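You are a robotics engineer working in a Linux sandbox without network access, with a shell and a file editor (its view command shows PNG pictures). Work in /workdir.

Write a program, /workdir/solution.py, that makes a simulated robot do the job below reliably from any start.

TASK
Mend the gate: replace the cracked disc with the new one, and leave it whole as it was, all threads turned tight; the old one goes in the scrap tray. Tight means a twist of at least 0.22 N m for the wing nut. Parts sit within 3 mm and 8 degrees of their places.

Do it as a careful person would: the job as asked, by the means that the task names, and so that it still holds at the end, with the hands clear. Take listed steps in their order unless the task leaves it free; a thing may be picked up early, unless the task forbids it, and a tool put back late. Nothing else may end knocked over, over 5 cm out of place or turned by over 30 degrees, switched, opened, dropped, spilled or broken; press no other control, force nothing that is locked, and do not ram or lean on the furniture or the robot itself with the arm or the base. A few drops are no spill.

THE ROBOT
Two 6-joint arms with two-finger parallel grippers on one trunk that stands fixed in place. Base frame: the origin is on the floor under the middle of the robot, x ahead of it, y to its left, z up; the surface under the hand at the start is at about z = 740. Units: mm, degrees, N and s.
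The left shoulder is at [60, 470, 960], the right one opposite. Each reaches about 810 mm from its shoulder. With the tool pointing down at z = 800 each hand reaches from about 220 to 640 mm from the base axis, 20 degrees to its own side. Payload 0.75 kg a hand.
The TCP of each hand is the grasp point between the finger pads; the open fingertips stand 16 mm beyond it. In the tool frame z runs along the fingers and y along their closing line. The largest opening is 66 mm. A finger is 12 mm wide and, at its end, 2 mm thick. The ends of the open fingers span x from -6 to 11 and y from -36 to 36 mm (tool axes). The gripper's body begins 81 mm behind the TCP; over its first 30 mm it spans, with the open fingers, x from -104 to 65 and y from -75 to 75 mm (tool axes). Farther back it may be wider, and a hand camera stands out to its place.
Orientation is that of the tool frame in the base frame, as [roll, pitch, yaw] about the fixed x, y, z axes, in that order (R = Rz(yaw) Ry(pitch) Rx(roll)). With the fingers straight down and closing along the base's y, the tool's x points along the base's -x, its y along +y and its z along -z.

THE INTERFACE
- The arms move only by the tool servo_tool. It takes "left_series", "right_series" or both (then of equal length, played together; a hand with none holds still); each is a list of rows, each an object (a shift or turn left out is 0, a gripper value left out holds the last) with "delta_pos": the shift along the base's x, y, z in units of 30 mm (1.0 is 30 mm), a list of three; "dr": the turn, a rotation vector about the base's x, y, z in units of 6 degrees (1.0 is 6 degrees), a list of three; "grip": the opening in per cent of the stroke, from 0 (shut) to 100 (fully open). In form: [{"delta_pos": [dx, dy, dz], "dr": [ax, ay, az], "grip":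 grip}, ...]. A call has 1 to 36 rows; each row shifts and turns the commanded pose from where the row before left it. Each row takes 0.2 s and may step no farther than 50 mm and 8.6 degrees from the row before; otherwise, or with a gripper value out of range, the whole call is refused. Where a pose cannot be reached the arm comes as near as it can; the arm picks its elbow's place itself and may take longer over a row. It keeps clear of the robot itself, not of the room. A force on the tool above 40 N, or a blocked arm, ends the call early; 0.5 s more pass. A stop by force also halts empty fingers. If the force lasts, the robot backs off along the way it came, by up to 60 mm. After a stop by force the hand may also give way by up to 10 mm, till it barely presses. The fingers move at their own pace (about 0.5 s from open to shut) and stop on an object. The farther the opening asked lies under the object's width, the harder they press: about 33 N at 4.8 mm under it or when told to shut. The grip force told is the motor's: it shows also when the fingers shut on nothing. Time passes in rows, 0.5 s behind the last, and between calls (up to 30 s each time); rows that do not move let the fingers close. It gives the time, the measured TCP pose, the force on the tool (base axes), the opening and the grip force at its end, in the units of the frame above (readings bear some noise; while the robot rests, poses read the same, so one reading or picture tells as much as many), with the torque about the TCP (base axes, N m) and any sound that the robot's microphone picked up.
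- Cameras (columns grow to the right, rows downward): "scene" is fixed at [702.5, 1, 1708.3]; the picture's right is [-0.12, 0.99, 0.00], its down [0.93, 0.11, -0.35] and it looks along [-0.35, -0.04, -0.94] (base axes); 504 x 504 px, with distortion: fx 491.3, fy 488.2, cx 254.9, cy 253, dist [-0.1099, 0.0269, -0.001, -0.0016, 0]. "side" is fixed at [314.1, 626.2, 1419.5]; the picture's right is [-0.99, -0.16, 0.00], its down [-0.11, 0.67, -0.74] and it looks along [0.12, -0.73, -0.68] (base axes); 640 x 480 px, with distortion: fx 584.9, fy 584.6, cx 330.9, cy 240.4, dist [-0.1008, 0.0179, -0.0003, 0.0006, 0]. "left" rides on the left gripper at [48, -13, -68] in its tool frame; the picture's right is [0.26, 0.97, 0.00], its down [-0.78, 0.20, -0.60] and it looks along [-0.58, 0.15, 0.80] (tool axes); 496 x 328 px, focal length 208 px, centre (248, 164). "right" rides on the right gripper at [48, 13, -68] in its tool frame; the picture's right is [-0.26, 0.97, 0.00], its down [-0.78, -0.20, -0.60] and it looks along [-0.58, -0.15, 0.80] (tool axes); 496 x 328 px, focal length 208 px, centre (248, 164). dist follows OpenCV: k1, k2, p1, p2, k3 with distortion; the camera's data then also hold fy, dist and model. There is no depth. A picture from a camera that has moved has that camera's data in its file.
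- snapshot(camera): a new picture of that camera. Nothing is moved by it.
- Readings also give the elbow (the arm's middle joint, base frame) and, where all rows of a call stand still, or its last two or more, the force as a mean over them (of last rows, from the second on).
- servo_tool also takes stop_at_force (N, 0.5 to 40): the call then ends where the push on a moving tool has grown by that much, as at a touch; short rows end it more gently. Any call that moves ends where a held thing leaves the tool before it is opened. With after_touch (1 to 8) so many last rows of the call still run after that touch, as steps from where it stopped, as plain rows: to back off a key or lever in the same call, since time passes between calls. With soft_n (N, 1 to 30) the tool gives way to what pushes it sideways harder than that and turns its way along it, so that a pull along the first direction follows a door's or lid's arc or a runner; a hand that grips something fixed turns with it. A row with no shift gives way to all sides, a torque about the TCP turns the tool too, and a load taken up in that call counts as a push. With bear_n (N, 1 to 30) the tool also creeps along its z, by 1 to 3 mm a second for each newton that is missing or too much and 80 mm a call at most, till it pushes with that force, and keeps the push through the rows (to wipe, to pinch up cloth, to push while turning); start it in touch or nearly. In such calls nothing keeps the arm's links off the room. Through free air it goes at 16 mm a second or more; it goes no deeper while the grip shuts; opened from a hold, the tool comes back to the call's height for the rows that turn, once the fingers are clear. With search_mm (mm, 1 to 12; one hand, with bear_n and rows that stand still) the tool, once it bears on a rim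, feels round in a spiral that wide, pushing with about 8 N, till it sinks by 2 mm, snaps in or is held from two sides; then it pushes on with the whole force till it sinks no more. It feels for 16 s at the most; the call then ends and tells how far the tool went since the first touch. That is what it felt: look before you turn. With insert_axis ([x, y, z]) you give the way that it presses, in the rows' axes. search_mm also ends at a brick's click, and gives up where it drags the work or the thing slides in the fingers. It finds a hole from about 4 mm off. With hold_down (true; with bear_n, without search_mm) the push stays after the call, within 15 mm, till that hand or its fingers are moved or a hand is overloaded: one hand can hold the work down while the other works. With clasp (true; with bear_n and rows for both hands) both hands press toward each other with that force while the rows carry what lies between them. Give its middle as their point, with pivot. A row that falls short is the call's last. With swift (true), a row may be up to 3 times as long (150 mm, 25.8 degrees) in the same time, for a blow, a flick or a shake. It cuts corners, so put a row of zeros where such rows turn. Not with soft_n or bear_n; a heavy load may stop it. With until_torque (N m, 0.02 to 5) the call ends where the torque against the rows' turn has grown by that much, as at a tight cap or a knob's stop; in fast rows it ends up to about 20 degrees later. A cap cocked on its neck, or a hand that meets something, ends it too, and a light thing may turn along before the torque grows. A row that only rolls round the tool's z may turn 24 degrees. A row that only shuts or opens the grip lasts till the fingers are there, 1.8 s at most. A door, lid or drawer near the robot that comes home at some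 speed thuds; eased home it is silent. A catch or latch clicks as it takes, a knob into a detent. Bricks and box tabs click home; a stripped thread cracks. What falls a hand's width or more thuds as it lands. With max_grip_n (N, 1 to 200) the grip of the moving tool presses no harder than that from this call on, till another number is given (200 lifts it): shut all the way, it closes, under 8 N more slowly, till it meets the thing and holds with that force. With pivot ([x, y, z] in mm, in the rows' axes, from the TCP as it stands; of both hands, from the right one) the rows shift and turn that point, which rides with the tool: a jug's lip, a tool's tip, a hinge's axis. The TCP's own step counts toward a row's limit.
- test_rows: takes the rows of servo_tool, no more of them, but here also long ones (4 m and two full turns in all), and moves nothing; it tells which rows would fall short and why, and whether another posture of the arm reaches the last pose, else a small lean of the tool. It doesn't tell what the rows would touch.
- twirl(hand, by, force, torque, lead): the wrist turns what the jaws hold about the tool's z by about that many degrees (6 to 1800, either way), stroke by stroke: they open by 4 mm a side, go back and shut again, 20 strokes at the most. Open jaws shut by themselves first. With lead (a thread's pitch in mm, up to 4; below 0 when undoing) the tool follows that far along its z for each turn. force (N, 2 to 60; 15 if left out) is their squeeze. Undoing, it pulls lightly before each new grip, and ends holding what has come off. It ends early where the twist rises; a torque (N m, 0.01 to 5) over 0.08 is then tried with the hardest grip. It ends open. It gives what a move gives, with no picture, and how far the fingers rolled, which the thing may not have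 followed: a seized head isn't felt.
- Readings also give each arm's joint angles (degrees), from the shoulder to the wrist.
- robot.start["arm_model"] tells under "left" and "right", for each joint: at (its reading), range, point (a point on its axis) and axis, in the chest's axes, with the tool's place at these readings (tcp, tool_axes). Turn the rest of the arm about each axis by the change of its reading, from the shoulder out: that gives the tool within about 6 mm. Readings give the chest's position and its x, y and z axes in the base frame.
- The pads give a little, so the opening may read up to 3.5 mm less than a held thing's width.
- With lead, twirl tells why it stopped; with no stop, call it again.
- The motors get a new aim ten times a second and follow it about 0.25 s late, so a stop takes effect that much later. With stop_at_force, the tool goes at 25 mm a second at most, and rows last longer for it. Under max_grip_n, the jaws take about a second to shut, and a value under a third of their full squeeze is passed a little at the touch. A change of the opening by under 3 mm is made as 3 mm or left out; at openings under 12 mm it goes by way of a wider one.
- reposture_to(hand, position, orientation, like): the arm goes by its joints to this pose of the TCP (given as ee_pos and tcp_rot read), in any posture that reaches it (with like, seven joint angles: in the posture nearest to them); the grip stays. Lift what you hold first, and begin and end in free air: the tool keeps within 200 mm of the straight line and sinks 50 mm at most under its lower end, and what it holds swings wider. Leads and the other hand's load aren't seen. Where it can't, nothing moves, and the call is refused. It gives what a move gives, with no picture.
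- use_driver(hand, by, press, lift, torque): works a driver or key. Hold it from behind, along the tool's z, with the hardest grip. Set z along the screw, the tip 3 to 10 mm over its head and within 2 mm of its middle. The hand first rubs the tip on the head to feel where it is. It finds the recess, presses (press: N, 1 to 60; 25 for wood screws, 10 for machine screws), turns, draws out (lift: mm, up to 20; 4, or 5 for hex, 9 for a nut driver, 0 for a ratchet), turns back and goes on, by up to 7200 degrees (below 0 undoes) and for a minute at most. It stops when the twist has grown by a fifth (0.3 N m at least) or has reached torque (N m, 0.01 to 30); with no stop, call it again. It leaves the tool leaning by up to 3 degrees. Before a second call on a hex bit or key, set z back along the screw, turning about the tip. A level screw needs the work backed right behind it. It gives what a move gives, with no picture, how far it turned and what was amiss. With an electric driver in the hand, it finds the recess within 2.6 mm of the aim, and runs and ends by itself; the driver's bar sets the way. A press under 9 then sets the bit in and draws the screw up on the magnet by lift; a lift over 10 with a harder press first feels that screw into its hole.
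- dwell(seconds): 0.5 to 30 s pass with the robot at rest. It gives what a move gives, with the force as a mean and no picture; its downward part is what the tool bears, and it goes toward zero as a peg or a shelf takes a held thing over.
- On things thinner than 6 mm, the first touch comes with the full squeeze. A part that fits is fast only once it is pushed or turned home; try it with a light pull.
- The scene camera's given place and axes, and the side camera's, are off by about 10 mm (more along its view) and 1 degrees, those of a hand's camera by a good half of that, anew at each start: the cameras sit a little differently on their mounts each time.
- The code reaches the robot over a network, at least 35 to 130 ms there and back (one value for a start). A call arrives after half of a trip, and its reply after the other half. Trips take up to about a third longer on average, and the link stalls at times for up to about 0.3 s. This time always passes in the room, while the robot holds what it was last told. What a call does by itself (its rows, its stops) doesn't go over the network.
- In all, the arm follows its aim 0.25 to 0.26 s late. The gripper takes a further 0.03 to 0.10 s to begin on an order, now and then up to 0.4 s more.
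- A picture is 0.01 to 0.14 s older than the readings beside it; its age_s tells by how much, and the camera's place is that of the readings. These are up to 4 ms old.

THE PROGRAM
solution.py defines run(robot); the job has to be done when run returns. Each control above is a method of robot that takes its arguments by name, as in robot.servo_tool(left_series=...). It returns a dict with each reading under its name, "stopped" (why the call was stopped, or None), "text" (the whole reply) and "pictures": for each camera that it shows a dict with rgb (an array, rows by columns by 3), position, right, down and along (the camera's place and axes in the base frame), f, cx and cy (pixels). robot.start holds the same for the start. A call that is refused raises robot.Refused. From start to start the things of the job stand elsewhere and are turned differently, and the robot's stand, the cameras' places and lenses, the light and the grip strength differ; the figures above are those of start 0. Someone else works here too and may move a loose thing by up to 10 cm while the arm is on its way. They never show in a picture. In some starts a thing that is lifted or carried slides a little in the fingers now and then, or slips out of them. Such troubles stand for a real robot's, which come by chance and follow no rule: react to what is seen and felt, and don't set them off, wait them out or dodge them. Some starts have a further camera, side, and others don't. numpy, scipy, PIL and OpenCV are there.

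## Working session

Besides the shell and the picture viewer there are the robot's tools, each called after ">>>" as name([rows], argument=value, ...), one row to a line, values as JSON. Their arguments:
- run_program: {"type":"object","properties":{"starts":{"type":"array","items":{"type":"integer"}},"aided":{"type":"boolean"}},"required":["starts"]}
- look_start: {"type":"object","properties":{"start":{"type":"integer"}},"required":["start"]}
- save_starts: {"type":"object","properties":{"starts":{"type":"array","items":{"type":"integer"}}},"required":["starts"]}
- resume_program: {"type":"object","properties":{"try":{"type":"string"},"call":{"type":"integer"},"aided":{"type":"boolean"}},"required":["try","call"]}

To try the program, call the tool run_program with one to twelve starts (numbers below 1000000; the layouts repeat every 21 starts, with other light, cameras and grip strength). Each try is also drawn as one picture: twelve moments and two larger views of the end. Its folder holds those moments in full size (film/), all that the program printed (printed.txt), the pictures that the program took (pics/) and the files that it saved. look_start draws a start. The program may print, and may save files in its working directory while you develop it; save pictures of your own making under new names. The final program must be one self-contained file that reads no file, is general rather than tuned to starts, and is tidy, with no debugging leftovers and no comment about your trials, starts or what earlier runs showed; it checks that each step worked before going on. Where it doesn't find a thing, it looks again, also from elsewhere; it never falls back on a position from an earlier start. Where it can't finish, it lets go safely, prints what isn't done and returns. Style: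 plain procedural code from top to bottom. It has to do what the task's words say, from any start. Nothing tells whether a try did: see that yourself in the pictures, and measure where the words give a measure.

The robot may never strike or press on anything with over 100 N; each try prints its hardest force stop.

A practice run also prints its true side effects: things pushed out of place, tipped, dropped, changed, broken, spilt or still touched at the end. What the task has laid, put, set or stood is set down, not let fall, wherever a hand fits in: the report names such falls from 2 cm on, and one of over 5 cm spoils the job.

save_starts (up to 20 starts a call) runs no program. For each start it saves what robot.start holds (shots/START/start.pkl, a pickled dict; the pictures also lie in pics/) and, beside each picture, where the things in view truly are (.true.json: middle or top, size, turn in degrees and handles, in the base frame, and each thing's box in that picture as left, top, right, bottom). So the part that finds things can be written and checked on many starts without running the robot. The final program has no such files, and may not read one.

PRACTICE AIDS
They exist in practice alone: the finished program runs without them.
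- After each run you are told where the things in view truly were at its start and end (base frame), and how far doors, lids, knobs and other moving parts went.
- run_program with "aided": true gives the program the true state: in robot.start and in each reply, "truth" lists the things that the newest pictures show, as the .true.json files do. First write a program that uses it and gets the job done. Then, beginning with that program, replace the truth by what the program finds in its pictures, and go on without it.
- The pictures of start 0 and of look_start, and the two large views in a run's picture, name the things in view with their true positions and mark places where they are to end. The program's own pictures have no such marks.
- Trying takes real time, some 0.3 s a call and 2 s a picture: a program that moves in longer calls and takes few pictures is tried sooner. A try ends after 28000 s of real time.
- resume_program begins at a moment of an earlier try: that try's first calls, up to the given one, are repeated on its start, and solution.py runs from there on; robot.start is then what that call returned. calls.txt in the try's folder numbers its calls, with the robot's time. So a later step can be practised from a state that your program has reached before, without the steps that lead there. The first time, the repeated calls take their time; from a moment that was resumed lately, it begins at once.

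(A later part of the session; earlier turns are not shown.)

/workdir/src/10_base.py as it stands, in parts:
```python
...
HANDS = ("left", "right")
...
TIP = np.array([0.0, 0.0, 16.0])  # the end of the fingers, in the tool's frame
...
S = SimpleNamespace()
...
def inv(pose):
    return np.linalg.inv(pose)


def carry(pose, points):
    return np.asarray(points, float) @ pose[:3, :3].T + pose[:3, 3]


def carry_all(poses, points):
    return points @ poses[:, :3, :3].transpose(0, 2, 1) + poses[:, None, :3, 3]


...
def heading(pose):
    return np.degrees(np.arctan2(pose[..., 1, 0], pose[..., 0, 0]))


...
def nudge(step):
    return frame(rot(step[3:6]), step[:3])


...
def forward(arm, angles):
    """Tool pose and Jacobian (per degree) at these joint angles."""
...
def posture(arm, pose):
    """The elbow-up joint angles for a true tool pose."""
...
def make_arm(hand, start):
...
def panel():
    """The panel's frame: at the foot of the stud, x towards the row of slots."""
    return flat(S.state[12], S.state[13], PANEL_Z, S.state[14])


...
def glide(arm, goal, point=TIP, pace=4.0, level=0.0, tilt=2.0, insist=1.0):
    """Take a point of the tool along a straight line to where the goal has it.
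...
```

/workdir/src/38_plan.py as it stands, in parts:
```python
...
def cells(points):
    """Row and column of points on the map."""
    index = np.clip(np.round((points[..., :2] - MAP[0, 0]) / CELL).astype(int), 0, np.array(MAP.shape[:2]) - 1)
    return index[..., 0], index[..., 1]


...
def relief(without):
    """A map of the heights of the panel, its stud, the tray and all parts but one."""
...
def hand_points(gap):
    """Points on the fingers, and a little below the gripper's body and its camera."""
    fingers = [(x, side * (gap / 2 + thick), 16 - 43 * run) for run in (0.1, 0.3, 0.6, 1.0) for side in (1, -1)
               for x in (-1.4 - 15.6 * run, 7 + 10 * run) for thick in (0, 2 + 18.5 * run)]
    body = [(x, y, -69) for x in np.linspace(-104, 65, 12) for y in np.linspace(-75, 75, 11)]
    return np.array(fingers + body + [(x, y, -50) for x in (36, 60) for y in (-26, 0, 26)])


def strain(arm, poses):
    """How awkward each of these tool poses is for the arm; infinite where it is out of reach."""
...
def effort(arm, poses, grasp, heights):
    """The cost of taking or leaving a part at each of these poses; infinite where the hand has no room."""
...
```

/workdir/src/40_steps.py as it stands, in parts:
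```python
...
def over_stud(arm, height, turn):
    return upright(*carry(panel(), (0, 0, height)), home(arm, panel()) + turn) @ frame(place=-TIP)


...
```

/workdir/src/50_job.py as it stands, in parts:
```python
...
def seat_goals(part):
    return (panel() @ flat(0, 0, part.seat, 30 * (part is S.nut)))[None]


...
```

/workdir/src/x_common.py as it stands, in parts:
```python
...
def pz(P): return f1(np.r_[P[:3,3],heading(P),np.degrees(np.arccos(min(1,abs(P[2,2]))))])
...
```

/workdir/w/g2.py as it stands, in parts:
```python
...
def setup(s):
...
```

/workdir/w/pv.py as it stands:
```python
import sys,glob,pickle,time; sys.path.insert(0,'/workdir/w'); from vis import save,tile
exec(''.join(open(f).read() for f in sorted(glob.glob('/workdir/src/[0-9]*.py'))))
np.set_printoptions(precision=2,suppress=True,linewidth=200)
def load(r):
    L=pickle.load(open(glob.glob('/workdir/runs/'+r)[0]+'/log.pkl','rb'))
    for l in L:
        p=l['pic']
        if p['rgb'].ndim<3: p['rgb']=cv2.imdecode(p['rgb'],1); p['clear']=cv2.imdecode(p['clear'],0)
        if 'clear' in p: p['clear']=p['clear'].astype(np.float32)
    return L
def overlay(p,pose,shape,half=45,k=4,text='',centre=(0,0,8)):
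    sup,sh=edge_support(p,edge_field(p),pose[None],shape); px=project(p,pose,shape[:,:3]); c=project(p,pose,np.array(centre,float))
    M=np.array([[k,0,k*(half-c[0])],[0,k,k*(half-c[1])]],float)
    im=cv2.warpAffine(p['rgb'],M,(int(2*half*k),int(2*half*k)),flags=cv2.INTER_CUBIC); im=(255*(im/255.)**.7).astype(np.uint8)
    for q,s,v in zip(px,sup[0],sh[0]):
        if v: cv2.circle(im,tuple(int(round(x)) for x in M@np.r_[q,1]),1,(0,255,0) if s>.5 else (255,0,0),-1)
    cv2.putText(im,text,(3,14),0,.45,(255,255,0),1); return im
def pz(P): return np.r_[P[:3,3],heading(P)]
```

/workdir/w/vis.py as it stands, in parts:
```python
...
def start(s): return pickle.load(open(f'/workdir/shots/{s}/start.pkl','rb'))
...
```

View /workdir/runs/023_start7/film.png

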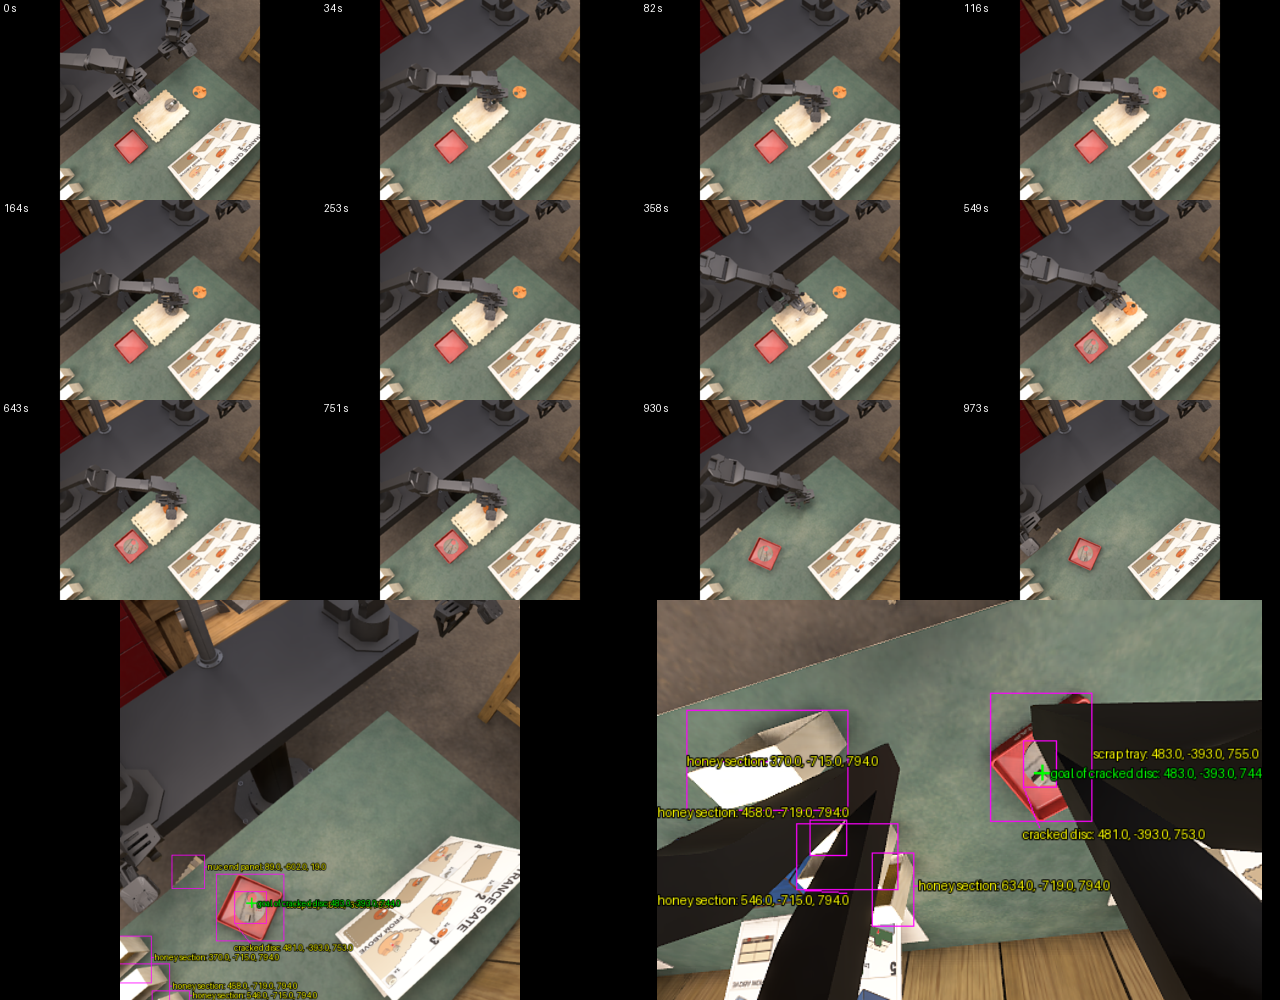

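```bash
cd /workdir; sed -n 585,632p runs/023_start7/trace.txt | sed 's/  */ /g' | cut -c1-170
```

```text
 808 #637 roll r [-0.5 -0.3 22.2] tilt [-1.1 -1.0] yaw -105 gap 12.2 Fz 16.9 Tz 0.0 
 808 #638 roll r [-0.6 -0.3 22.2] tilt [-1.1 -0.9] yaw -119 gap 12.2 Fz 15.4 Tz 0.04 
 809 #639 roll r [-0.6 -0.2 22.1] tilt [-1.2 -0.8] yaw -135 gap 12.2 Fz 14.8 Tz 0.05 
 811 #641 grip r [2.5 -3.1 12.8] tilt [-2.0 -1.7] yaw -135 gap 46.1 Fz -2.6 Tz -0.01 
 812 #642 lift r [1.6 -2.2 30.4] tilt [-2.3 -2.0] yaw -135 gap 46.1 Fz -3.6 Tz 0.0 
 813 #643 roll r [1.6 -2.1 30.8] tilt [-2.3 -2.0] yaw -133 gap 46.1 Fz -2.5 Tz 0.0 
 watch 109 + (0, 148, 148) [464.2 -130.8 -91.7] TW 462 -130 740 y-92 t0
 spot wing nut q1.37 [0.3 0.0 19.3 -112.9 0.0] T -0 -1 20 y67 t0
 816 #645 roll r [3.4 -2.2 28.3] tilt [-2.1 -2.3] yaw 54 gap 46.1 Fz -4.2 Tz -0.01 
 821 #650 settle r [0.1 -0.6 22.6] tilt [-1.4 -1.4] yaw 55 gap 46.1 Fz -3.9 Tz -0.03 
 822 #651 grip r [-0.0 -0.2 23.5] tilt [-1.2 -1.4] yaw 55 gap 12.5 Fz -0.2 Tz -0.01 
 824 #652 press r [0.1 0.0 23.4] tilt [-1.1 -1.2] yaw 55 gap 12.5 Fz 14.6 Tz -0.01 
 825 #653 roll r [0.0 0.1 22.3] tilt [-1.0 -1.2] yaw 41 gap 12.2 Fz 15.9 Tz 0.04 
 826 #654 roll r [0.1 0.0 22.1] tilt [-1.1 -1.4] yaw 26 gap 12.2 Fz 16.9 Tz 0.06 
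 826 #655 roll r [0.1 -0.0 22.0] tilt [-1.1 -1.4] yaw 11 gap 12.2 Fz 17.0 Tz 0.04 
 827 #656 roll r [0.1 -0.0 21.9] tilt [-1.1 -1.5] yaw -5 gap 12.2 Fz 16.4 Tz 0.04 
 828 #657 roll r [0.1 -0.1 21.9] tilt [-1.0 -1.4] yaw -19 gap 12.2 Fz 15.3 Tz 0.05 
 829 #658 roll r [0.1 -0.2 21.7] tilt [-1.0 -1.5] yaw -34 gap 11.8 Fz 15.4 Tz 0.08 
 830 #659 roll r [0.1 -0.2 21.7] tilt [-1.0 -1.5] yaw -50 gap 11.8 Fz 15.1 Tz 0.09 
 831 #660 roll r [0.1 -0.3 21.5] tilt [-1.3 -1.5] yaw -64 gap 11.8 Fz 16.5 Tz 0.04 
 832 #661 roll r [0.1 -0.3 21.5] tilt [-1.3 -1.5] yaw -79 gap 12.2 Fz 14.9 Tz 0.06 
 833 #662 roll r [0.0 -0.3 21.4] tilt [-1.3 -1.4] yaw -94 gap 12.2 Fz 14.0 Tz 0.03 
 834 #663 roll r [-0.0 -0.3 21.3] tilt [-1.3 -1.4] yaw -109 gap 12.2 Fz 14.2 Tz 0.04 
 834 #664 roll r [-0.1 -0.3 21.2] tilt [-1.3 -1.5] yaw -124 gap 12.2 Fz 14.8 Tz 0.06 
 836 #666 grip r [0.8 -0.8 21.1] tilt [-1.5 -1.7] yaw -125 gap 46.1 Fz 0.2 Tz 0.0 
 837 #667 lift r [-0.2 -0.1 30.2] tilt [-1.5 -1.7] yaw -125 gap 46.1 Fz -2.1 Tz -0.02 
 838 #668 roll r [-0.3 0.5 32.8] tilt [-1.4 -1.7] yaw -132 gap 46.1 Fz -0.2 Tz 0.0 
 watch 110 + (5, 145, 145) [471.3 -120.3 -92.3] TW 469 -120 740 y-92 t0
 spot wing nut q1.32 [0.3 0.1 18.9 -102.9 0.0] T -0 0 20 y-103 t0
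 841 #670 roll r [11.3 -5.6 32.9] tilt [-1.3 -1.7] yaw 64 gap 46.1 Fz -1.7 Tz -0.03 
 843 #671 settle r [0.2 -0.8 20.6] tilt [0.8 1.2] yaw 65 gap 46.1 Fz -0.1 Tz 0.03 
 844 #672 grip r [-0.1 -1.2 19.8] tilt [0.8 1.2] yaw 65 gap 1.0 Fz 0.0 Tz 0.03 
 845 #673 grip r [0.0 -1.4 20.1] tilt [0.7 1.1] yaw 65 gap 46.1 Fz -2.3 Tz -0.01 
 846 #674 lift r [-0.5 -1.1 29.1] tilt [0.6 0.9] yaw 65 gap 46.1 Fz -2.3 Tz 0.01 
 849 #675 roll r [-3.4 -0.6 38.1] tilt [1.0 1.2] yaw -131 gap 46.1 Fz -0.1 Tz 0.01 
 watch 111 + (5, 139, 142) [469.3 -96.5 -90.4] TW 466 -96 740 y-91 t0
 spot wing nut q1.29 [0.1 0.2 18.7 -108.8 0.0] T -0 -0 20 y-109 t0
 852 #677 roll r [21.7 4.3 34.4] tilt [0.9 1.0] yaw 58 gap 46.1 Fz 0.8 Tz -0.05 
 >>> None | heard: thud
 >>> None | right hand out of reach, approached as far as the arm can: row 18 (row 18: joint 2 at its end (1 is at the shoulder); short by 3.0 mm and 0.0 degrees)
 >>> None | right hand out of reach, approached as far as the arm can: row 11 (row 11: the arm would meet the robot's body; short by 28.0 mm and 0.0 degrees)
 940 #707 settle! r [39.8 -35.4 -3.3] tilt [-1.6 -1.1] yaw 59 gap 46.1 Fz -2.6 Tz -0.01 
 941 #708 grip r [40.8 -36.5 -4.7] tilt [-1.7 -1.2] yaw 59 gap 0.0 Fz -3.6 Tz -0.02 
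 942 #709 grip r [40.8 -36.4 -4.4] tilt [-1.7 -1.2] yaw 59 gap 46.1 Fz -2.9 Tz -0.01 
 953 #713 travel r [8.2 -5.6 54.9] tilt [0.7 0.2] yaw -131 gap 46.1 Fz -2.4 Tz -0.02 
 watch 112 NO (12, 7, 159) [469.3 -96.5 -90.4] TW 89 -602 -28 y-79 t169
== find_panel right
 958 #716 travel r [111.4 -28.5 137.3] tilt [0.0 -0.2] yaw -48 gap 46.1 Fz 0.0 Tz -0.02 
```

```bash
cd /workdir/w; cat > h1.py <<'E'
from pv import *
import pv
from vis import start,truth
L=load('023_start7'); l=L[111]; d=start(7); S.arms=[make_arm(h,d) for h in HANDS]; a=S.arms[1]; S.parts=[]
P=l['panel']; S.state=np.r_[np.zeros(12),P[:2,3],heading(P)]
goal=over_stud(a,22.3,100); rs=np.random.default_rng(0); bad=0; kinds={}
def drive(arm,postures,gap=None,insist=1):
    global worst
    worst=max(np.linalg.norm(carry(forward(arm,q)[0],TIP)-carry(goal,TIP)) for q in postures)
pv.drive=drive; pv.relax=lambda a:None
for k in range(600):
    off=rs.normal(size=6)*np.r_[4,4,5,1,1,.5]
    st=goal@nudge(off); a.angles=posture(a,st); glide(a,goal,level=2.0)
    e=worst-np.linalg.norm(carry(st,TIP)-carry(goal,TIP))
    if e>2: bad+=1; print(off,'excursion %.0f'%e) if bad<6 else 0
print(bad,a.angles)
E
python h1.py; sed -n 676,708p ../runs/023_start7/calls.txt | awk '{printf "%s ",$2}'
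```

```text
[ 0.5  -0.53  3.2   0.1  -0.54  0.18] excursion 23
[ 5.22  3.79 -3.52 -1.27 -0.62  0.02] excursion 2
[ 1.65  4.17 -0.64  1.37 -0.67  0.18] excursion 9
[ 3.61  0.38 -3.72 -0.92 -0.46  0.11] excursion 31
[-4.04 -0.84 -0.8   0.54  0.21  0.18] excursion 39
341 [ 47.77  79.55   3.     0.7   97.31 -99.98]
848.9 851.9 854.4 855.4 857.7 858.6 866.6 870.9 871.7 873.6 874.6 876.3 877.2 879.7 880.5 886.4 887.3 894.5 895.4 903.3 907.6 908.5 909.4 912.3 913.2 914.0 922.1 930.0 935.5 936.3 938.8 939.7 940.7 
```

```bash
cd /workdir/w; cat > h2.py <<'E'
import re,sys,glob,numpy as np
np.set_printoptions(precision=2,suppress=True,linewidth=200)
for r in sys.argv[1:]:
    L=open('/workdir/runs/%s/trace.txt'%r).read().split('\n'); out={}
    ev=[]
    for l in L:
        m=re.match(r'\s*\d+ #\d+ (\w+)!?\s+([lr]) \[(\S+) (\S+) (\S+)\].*gap (\S+) Fz (\S+)',l)
        if m: ev.append((m[1],np.array([float(m[k]) for k in (3,4,5)]),float(m[6]),m[2],float(m[7])))
        m=re.match(r'\s*watch \d+ \+ .*?\[(\S+) (\S+) (\S+)\] TW (\S+) (\S+) \S+ y(\S+)',l)
        if m: ev.append(('watch',np.array([float(m[k]) for k in (1,2,3)]),0,0))
    rows=[]
    for i,e in enumerate(ev):
        if e[0]=='press' and ev[i-1][0]=='grip':
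            j=i
            while ev[j][0]!='grip': j+=1
            P=[x for x in ev[:i] if x[0]=='watch'][-1][1]; Q=[x for x in ev[j:] if x[0]=='watch']
            if not Q: continue
            Q=Q[0][1]; st=lambda P:P[:2]-81*np.array([np.cos(np.radians(P[2])),np.sin(np.radians(P[2]))])
            sh=np.array([60,470 if e[3]=='l' else -470]); u=st(P)-sh; R=np.linalg.norm(u); u/=R; a=np.radians(P[2]); M=np.array([u,[-u[1],u[0]]]); N=M@np.array([[np.cos(a),-np.sin(a)],[np.sin(a),np.cos(a)]])
            seq=[ev[i-2][1],ev[i-1][1],e[1],ev[j-1][1],ev[j][1]]
            rows.append(np.r_[N@seq[0][:2],np.concatenate([np.r_[N@(b-a_)[:2],(b-a_)[2]] for a_,b in zip(seq,seq[1:])]),M@(st(Q)-st(P))])
    rows=np.array(rows); h=14
    for nm,x in (('undo',rows[:h]),('doup',rows[h:])):
        if len(x): m=x.mean(0); print(r,nm,'R%.0f'%R,'aim',m[:2],'grip',m[2:5],'press',m[5:8],'roll',m[8:11],'leave',m[11:14],'panel',m[14:],x[:,14:].std(0))
E
python h2.py 021_start0 022_start{1,2,5,9} 023_start{17,4,6,8,10,11}
```

```text
021_start0 undo R548 aim [ 0.1  -0.03] grip [-0.14  0.   -0.64] press [ 0.03  0.08 -0.23] roll [-0.28 -0.01 -0.36] leave [-0.76  0.08  0.28] panel [-0.45 -0.01] [0.69 0.35]
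021_start0 doup R548 aim [ 0.22 -0.53] grip [-0.46 -0.41 -0.45] press [-0.17 -0.07 -0.11] roll [-0.1   2.45 -0.95] leave [-0.89 -1.21 -0.35] panel [-0.9  -0.28] [0.97 0.59]
022_start1 undo R511 aim [-0.04  0.02] grip [-0.38  0.02 -0.63] press [-0.06  0.25 -0.03] roll [-0.21  0.37 -0.46] leave [-0.87 -0.41 -0.84] panel [-0.48 -0.01] [0.86 0.28]
022_start1 doup R511 aim [-0.4   0.18] grip [-0.2   0.12 -0.49] press [0.01 0.18 0.03] roll [-0.86 -0.13 -0.99] leave [-1.69  0.09 -0.84] panel [-1.46  0.07] [0.93 0.32]
022_start2 undo R514 aim [-0.09 -0.19] grip [-0.08 -0.04 -0.66] press [ 0.   -0.09 -0.14] roll [-0.23  0.65 -0.3 ] leave [-0.8  -0.16 -0.44] panel [-0.56 -0.04] [1.32 0.31]
022_start2 doup R514 aim [ 0.28 -0.35] grip [-0.26 -0.07 -0.69] press [-0.02 -0.09 -0.17] roll [-0.52  1.02 -0.93] leave [-1.01 -0.43 -0.52] panel [-0.79 -0.25] [0.92 0.24]
022_start5 undo R530 aim [-0.21 -0.11] grip [-0.01 -0.   -0.26] press [ 0.03 -0.04 -0.29] roll [-0.2   0.63 -0.4 ] leave [-1.41 -0.18 -0.84] panel [-0.45  0.03] [0.94 0.44]
022_start5 doup R530 aim [ 0.52 -0.1 ] grip [-0.33 -0.03 -0.22] press [ 0.11 -0.01 -0.27] roll [-0.06  0.79 -1.21] leave [-0.01 -0.23  0.36] panel [0.43 0.06] [0.76 0.24]
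022_start9 undo R537 aim [-0.34 -0.21] grip [-0.13  0.09 -0.35] press [ 0.03 -0.12 -0.35] roll [-0.38  0.34 -0.26] leave [-1.58 -0.03 -1.18] panel [-1.17  0.03] [0.52 0.23]
022_start9 doup R537 aim [-0.06 -0.14] grip [-0.13  0.1  -0.47] press [ 0.11 -0.05 -0.13] roll [-0.54  0.02 -1.14] leave [-0.31  0.07  0.46] panel [-0.96 -0.03] [0.6  0.22]
023_start17 undo R566 aim [0.18 0.16] grip [-0.15 -0.01 -0.39] press [-0.08 -0.03 -0.41] roll [-0.32  0.08 -0.41] leave [-2.59  0.34 -4.48] panel [ 0.68 -0.05] [1.34 0.38]
023_start17 doup R566 aim [-0.14  0.1 ] grip [-0.02 -0.16 -0.06] press [ 0.06  0.03 -0.42] roll [-0.2   0.06 -1.28] leave [-2.71  0.12 -3.87] panel [1.79 0.13] [4.52 1.44]
023_start4 undo R553 aim [-0.16  0.18] grip [-0.01 -0.03 -0.26] press [-0.03  0.06 -0.38] roll [-0.43 -0.1  -0.42] leave [-3.15  0.08 -4.86] panel [-0.42 -0.04] [0.76 0.36]
023_start4 doup R553 aim [ 0.14 -0.85] grip [-0.42 -0.   -0.31] press [-0.   -0.02 -0.22] roll [ 0.32  1.67 -1.39] leave [-2.02 -1.56 -4.92] panel [ 0.21 -0.04] [0.79 0.33]
023_start6 undo R526 aim [-0.17  0.15] grip [-0.01  0.05 -0.31] press [-0.04  0.12 -0.27] roll [-0.34 -0.21 -0.28] leave [-2.89  0.01 -4.54] panel [-0.27  0.07] [0.71 0.31]
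023_start6 doup R526 aim [-0.77  0.04] grip [ 0.01  0.1  -0.21] press [ 0.03  0.14 -0.19] roll [-1.53 -0.2  -1.17] leave [-2.91 -0.01 -4.35] panel [-2.09 -0.08] [1.   0.21]
023_start8 undo R527 aim [-0.15  0.19] grip [ 0.03  0.04 -0.44] press [ 0.17  0.05 -0.34] roll [-0.44 -0.38 -0.19] leave [-4.02  0.01 -5.83] panel [0.39 0.7 ] [2.15 2.44]
023_start8 doup R527 aim [-0.42  0.33] grip [ 0.24 -0.02  0.01] press [ 0.01  0.06 -0.35] roll [-0.98 -0.46 -1.05] leave [-3.07  0.3  -3.49] panel [-0.23  0.26] [3.41 0.52]
023_start10 undo R527 aim [-0.37  0.19] grip [ 0.08  0.1  -0.4 ] press [-0.17  0.17 -0.22] roll [-0.82  0.06 -0.31] leave [-3.76 -0.08 -5.81] panel [-0.53  0.14] [1.83 0.53]
023_start10 doup R527 aim [-0.02  0.3 ] grip [-0.26 -0.07 -0.18] press [-0.14  0.13  0.02] roll [-1.04 -0.21 -0.99] leave [-1.8  -0.04 -2.05] panel [0.59 0.33] [3.65 1.18]
023_start11 undo R463 aim [-0.04 -0.07] grip [-0.11 -0.09 -0.29] press [ 0.01 -0.36 -0.11] roll [-0.66 -0.1  -0.29] leave [-3.41  0.48 -3.92] panel [-3.28  0.9 ] [7.24 3.57]
023_start11 doup R463 aim [ 0.24 -0.25] grip [-0.2   0.09 -0.32] press [ 0.01 -0.26 -0.04] roll [-0.56  0.11 -1.14] leave [-2.78 -0.39 -3.5 ] panel [-0.6   0.54] [1.18 1.67]
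```

```bash
cd /workdir; grep -n "plan\|spot\|^==" runs/023_start3/trace.txt | tail -32 | cut -c1-150; echo; n=$(grep -n ">>>" runs/023_start4/trace.txt | head -1 | cut -d: -f1); sed -n "$((n-8)),$((n+10))p" runs/023_start4/trace.txt | sed 's/  */ /g' | cut -c1-220; grep ">>>" runs/023_start4/trace.txt | sed 's/[0-9.]\+/N/g' | sort | uniq -c
```

```text
192:   plan left way 180 lean 0 cost 7.7 [0.0 0.0 3.0 -0.0 0.0] -> [-24.1 -72.5 0.0 0.0 0.0] False
195:       spot spacer q1.69  [-0.6 -0.2 3.0 -0.0 0.0] T -1 0 3 y-2 t0
196:== take left spacer 
199:       spot spacer q1.73  [-0.8 -0.2 3.3 0.0 0.0] T -1 0 3 y-2 t0
202:       spot spacer q1.30  [-0.6 -0.2 3.1 -0.0 0.0] T -1 0 3 y-2 t0
204:== draw_off left
214:== set_down left
222:       spot spacer q1.73  [-20.3 -71.5 -0.2 0.2 0.0] T -21 -72 0 y-2 t0
223:== scrap cracked disc
224:== make_trip cracked disc
225:   plan right way 180 lean 12 cost 2.7 [-0.0 -0.0 0.0 -0.0 0.0] -> [317.9 -73.3 -13.0 18.7 0.0] True
228:== find_panel right
233:== make_trip cracked disc
234:   plan right way 180 lean 12 cost 2.4 [-0.0 -0.0 0.0 -0.0 0.0] -> [319.7 -77.9 -13.0 17.9 0.0] True
237:       spot cracked disc q1.39  [-0.6 0.2 -0.3 0.7 0.0] T -0 1 0 y1 t0
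238:== take right cracked disc 
241:       spot cracked disc q1.33  [-0.5 0.3 -0.2 1.0 0.0] T -0 1 0 y1 t0
244:       spot cracked disc q1.31  [-0.6 0.9 -0.0 1.4 0.9] T -0 1 0 y1 t0
246:== draw_off right
256:== lay_in_tray right
259:       spot tray q0.91  [424.0 -296.0 740.0 0.0 0.0] T 319 -70 -17 y-11 t0
260:== set_down right
267:       spot cracked disc q1.33  [322.0 -72.6 -12.0 18.1 1.6] T 323 -70 -13 y18 t0
268:== put_on new disc
269:== make_trip new disc
270:   plan left way 180 lean 0 cost 2.8 [-163.8 130.9 -17.0 -32.3 0.0] -> [-0.0 0.0 0.0 0.0 0.0] True
273:== find_panel left
278:== make_trip new disc
296:    trip = plan(part, goals, finals, deliver is not None)
297:  File "solution.py", line 1512, in plan
298:    t=_plan(part,*a); say('   plan',t.arm.hand,'way %.0f lean %d cost %.1f'%(heading(t.grasp.pose),t.grasp.lean,t.cost),pz(on_panel(t.start)),'->'
299:  File "solution.py", line 927, in plan

 40 #28 settle l [0.5 1.1 43.0] tilt [1.1 -1.2] yaw 135 gap 46.0 Fz 0.7 Tz 0.0 
 watch 5 + (0, 174, 178) [421.3 -13.4 -93.0] TW 425 -13 740 y-93 t0
 41 #30 roll l [0.6 0.8 42.7] tilt [1.1 -1.1] yaw 124 gap 46.0 Fz 0.5 Tz -0.03 
 44 #32 settle l [0.5 0.4 21.6] tilt [0.1 -0.1] yaw 124 gap 46.0 Fz -2.1 Tz -0.02 
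 45 #33 grip l [0.9 0.7 22.0] tilt [0.1 -0.1] yaw 124 gap 12.4 Fz 0.6 Tz -0.04 
 46 #34 press l [0.7 0.6 21.0] tilt [0.1 -0.2] yaw 124 gap 12.4 Fz 14.7 Tz 0.01 
 48 #35 roll l [0.3 -0.0 20.3] tilt [0.1 -0.2] yaw -177 gap 12.0 Fz 14.6 Tz -0.02 
 50 #36 roll l [0.4 -0.2 20.6] tilt [0.1 -0.1] yaw -45 gap 12.0 Fz 16.2 Tz -0.05 
 >>> stopped in row 1 (left hand): the force on the tool passed its limit at 40 N (the readings are from after the stop); the commanded pose is now the measured one | stops so far: 1, the hardest at 40 N stopped in row 1
 >>> None | stops so far: 1, the hardest at 40 N
 52 #38 swing_to l [-1.2 -1.7 20.0] tilt [-0.4 0.4] yaw -45 gap 20.2 Fz -1.1 Tz -0.02 
 >>> None | stops so far: 1, the hardest at 40 N
 53 #39 grip l [-1.2 -1.6 20.1] tilt [-0.3 0.3] yaw -45 gap 46.2 Fz -0.4 Tz 0.01 
 >>> None | stops so far: 1, the hardest at 40 N
 54 #40 lift l [-1.5 -2.0 28.2] tilt [-0.8 1.0] yaw -45 gap 46.2 Fz -1.9 Tz -0.03 
 >>> None | stops so far: 1, the hardest at 40 N
 56 #41 roll l [-1.0 -0.8 31.4] tilt [-0.8 1.1] yaw 136 gap 46.2 Fz -1.9 Tz 0.04 
 watch 6 + (0, 164, 169) [421.7 -12.9 -91.3] TW 425 -13 740 y-92 t0
 spot wing nut q1.46 [0.1 -0.0 19.4 -67.7 0.0] T -0 0 20 y-67 t0
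    507    >>>  None | stops so far: N, the hardest at N N
      1    >>>  stopped in row N (left hand): the force on the tool passed its limit at N N (the readings are from after the stop); the commanded pose is now the measured one | stops so far: N, the hardest at N N stopped in row N (left hand): the force on the tool passed its limit at N N (the readings are from after the stop); the commanded pose is now the measured one
```

```bash
cd /workdir; sed -n 269,280p runs/023_start3/trace.txt | sed 's/  */ /g' | cut -c1-220; cd w; cat > h3.py <<'E'
from g2 import *
L=load('023_start3'); l=L[-1]; setup(3); P=l['panel']; S.state[12:]=*P[:2,3],heading(P)
for t in S.parts+[S.tray]: t.pose=l['poses'][t.name]; print(t.name,pz(t.pose))
p=S.new_disc; H=relief(p); g=p.grasps[0]
for a in S.arms:
    for nm,Q in (('goal',seat_goals(p)),('lying',p.pose[None])):
        pts=carry_all(Q@g.pose,hand_points(27))[0]; bad=pts[:,2]<=H[cells(pts)]
        print(a.hand,nm,strain(a,Q@g.pose),effort(a,Q,g,H),carry(inv(panel()),pts[bad]),H[cells(pts)][bad])
E
python h3.py
```

```text
== make_trip new disc
 plan left way 180 lean 0 cost 2.8 [-163.8 130.9 -17.0 -32.3 0.0] -> [-0.0 0.0 0.0 0.0 0.0] True
 362 #301 travel r [339.2 -90.8 122.0] tilt [-0.5 -0.1] yaw -122 gap 26.8 Fz 1.3 Tz -0.07 
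 364 #302 swing_to r [480.1 -201.5 225.9] tilt [-0.2 0.1] yaw -103 gap 26.8 Fz 0.2 Tz -0.05 
== find_panel left
 366 #303 swing_to l [8.4 -32.0 149.9] tilt [0.6 -0.7] yaw -155 gap 33.8 Fz -2.1 Tz -0.05 
 watch 52 + (20, 177, 181) [443.6 -48.3 -78.7] TW 448 -48 740 y-79 t0
 370 #306 travel l [13.6 -11.4 77.7] tilt [0.1 -0.2] yaw 136 gap 29.8 Fz -0.5 Tz 0.02 
 watch 53 + (0, 160, 161) [443.4 -48.5 -78.8] TW 448 -48 740 y-79 t0
== make_trip new disc
Traceback (most recent call last):
 File "solution.py", line 1543, in mend
wing nut [422.54 125.15 738.53 -50.23]
spacer [353.52  36.98 756.79 -78.46]
cracked disc [ 425.72 -296.76  745.01  -59.57]
new disc [ 520.45  221.38  740.   -109.93]
scrap tray [ 424.   -296.    740.      0.03]
left goal [inf] [inf] [] []
left lying [0.] [0.27] [] []
right goal [inf] [inf] [] []
right lying [inf] [inf] [] []
```

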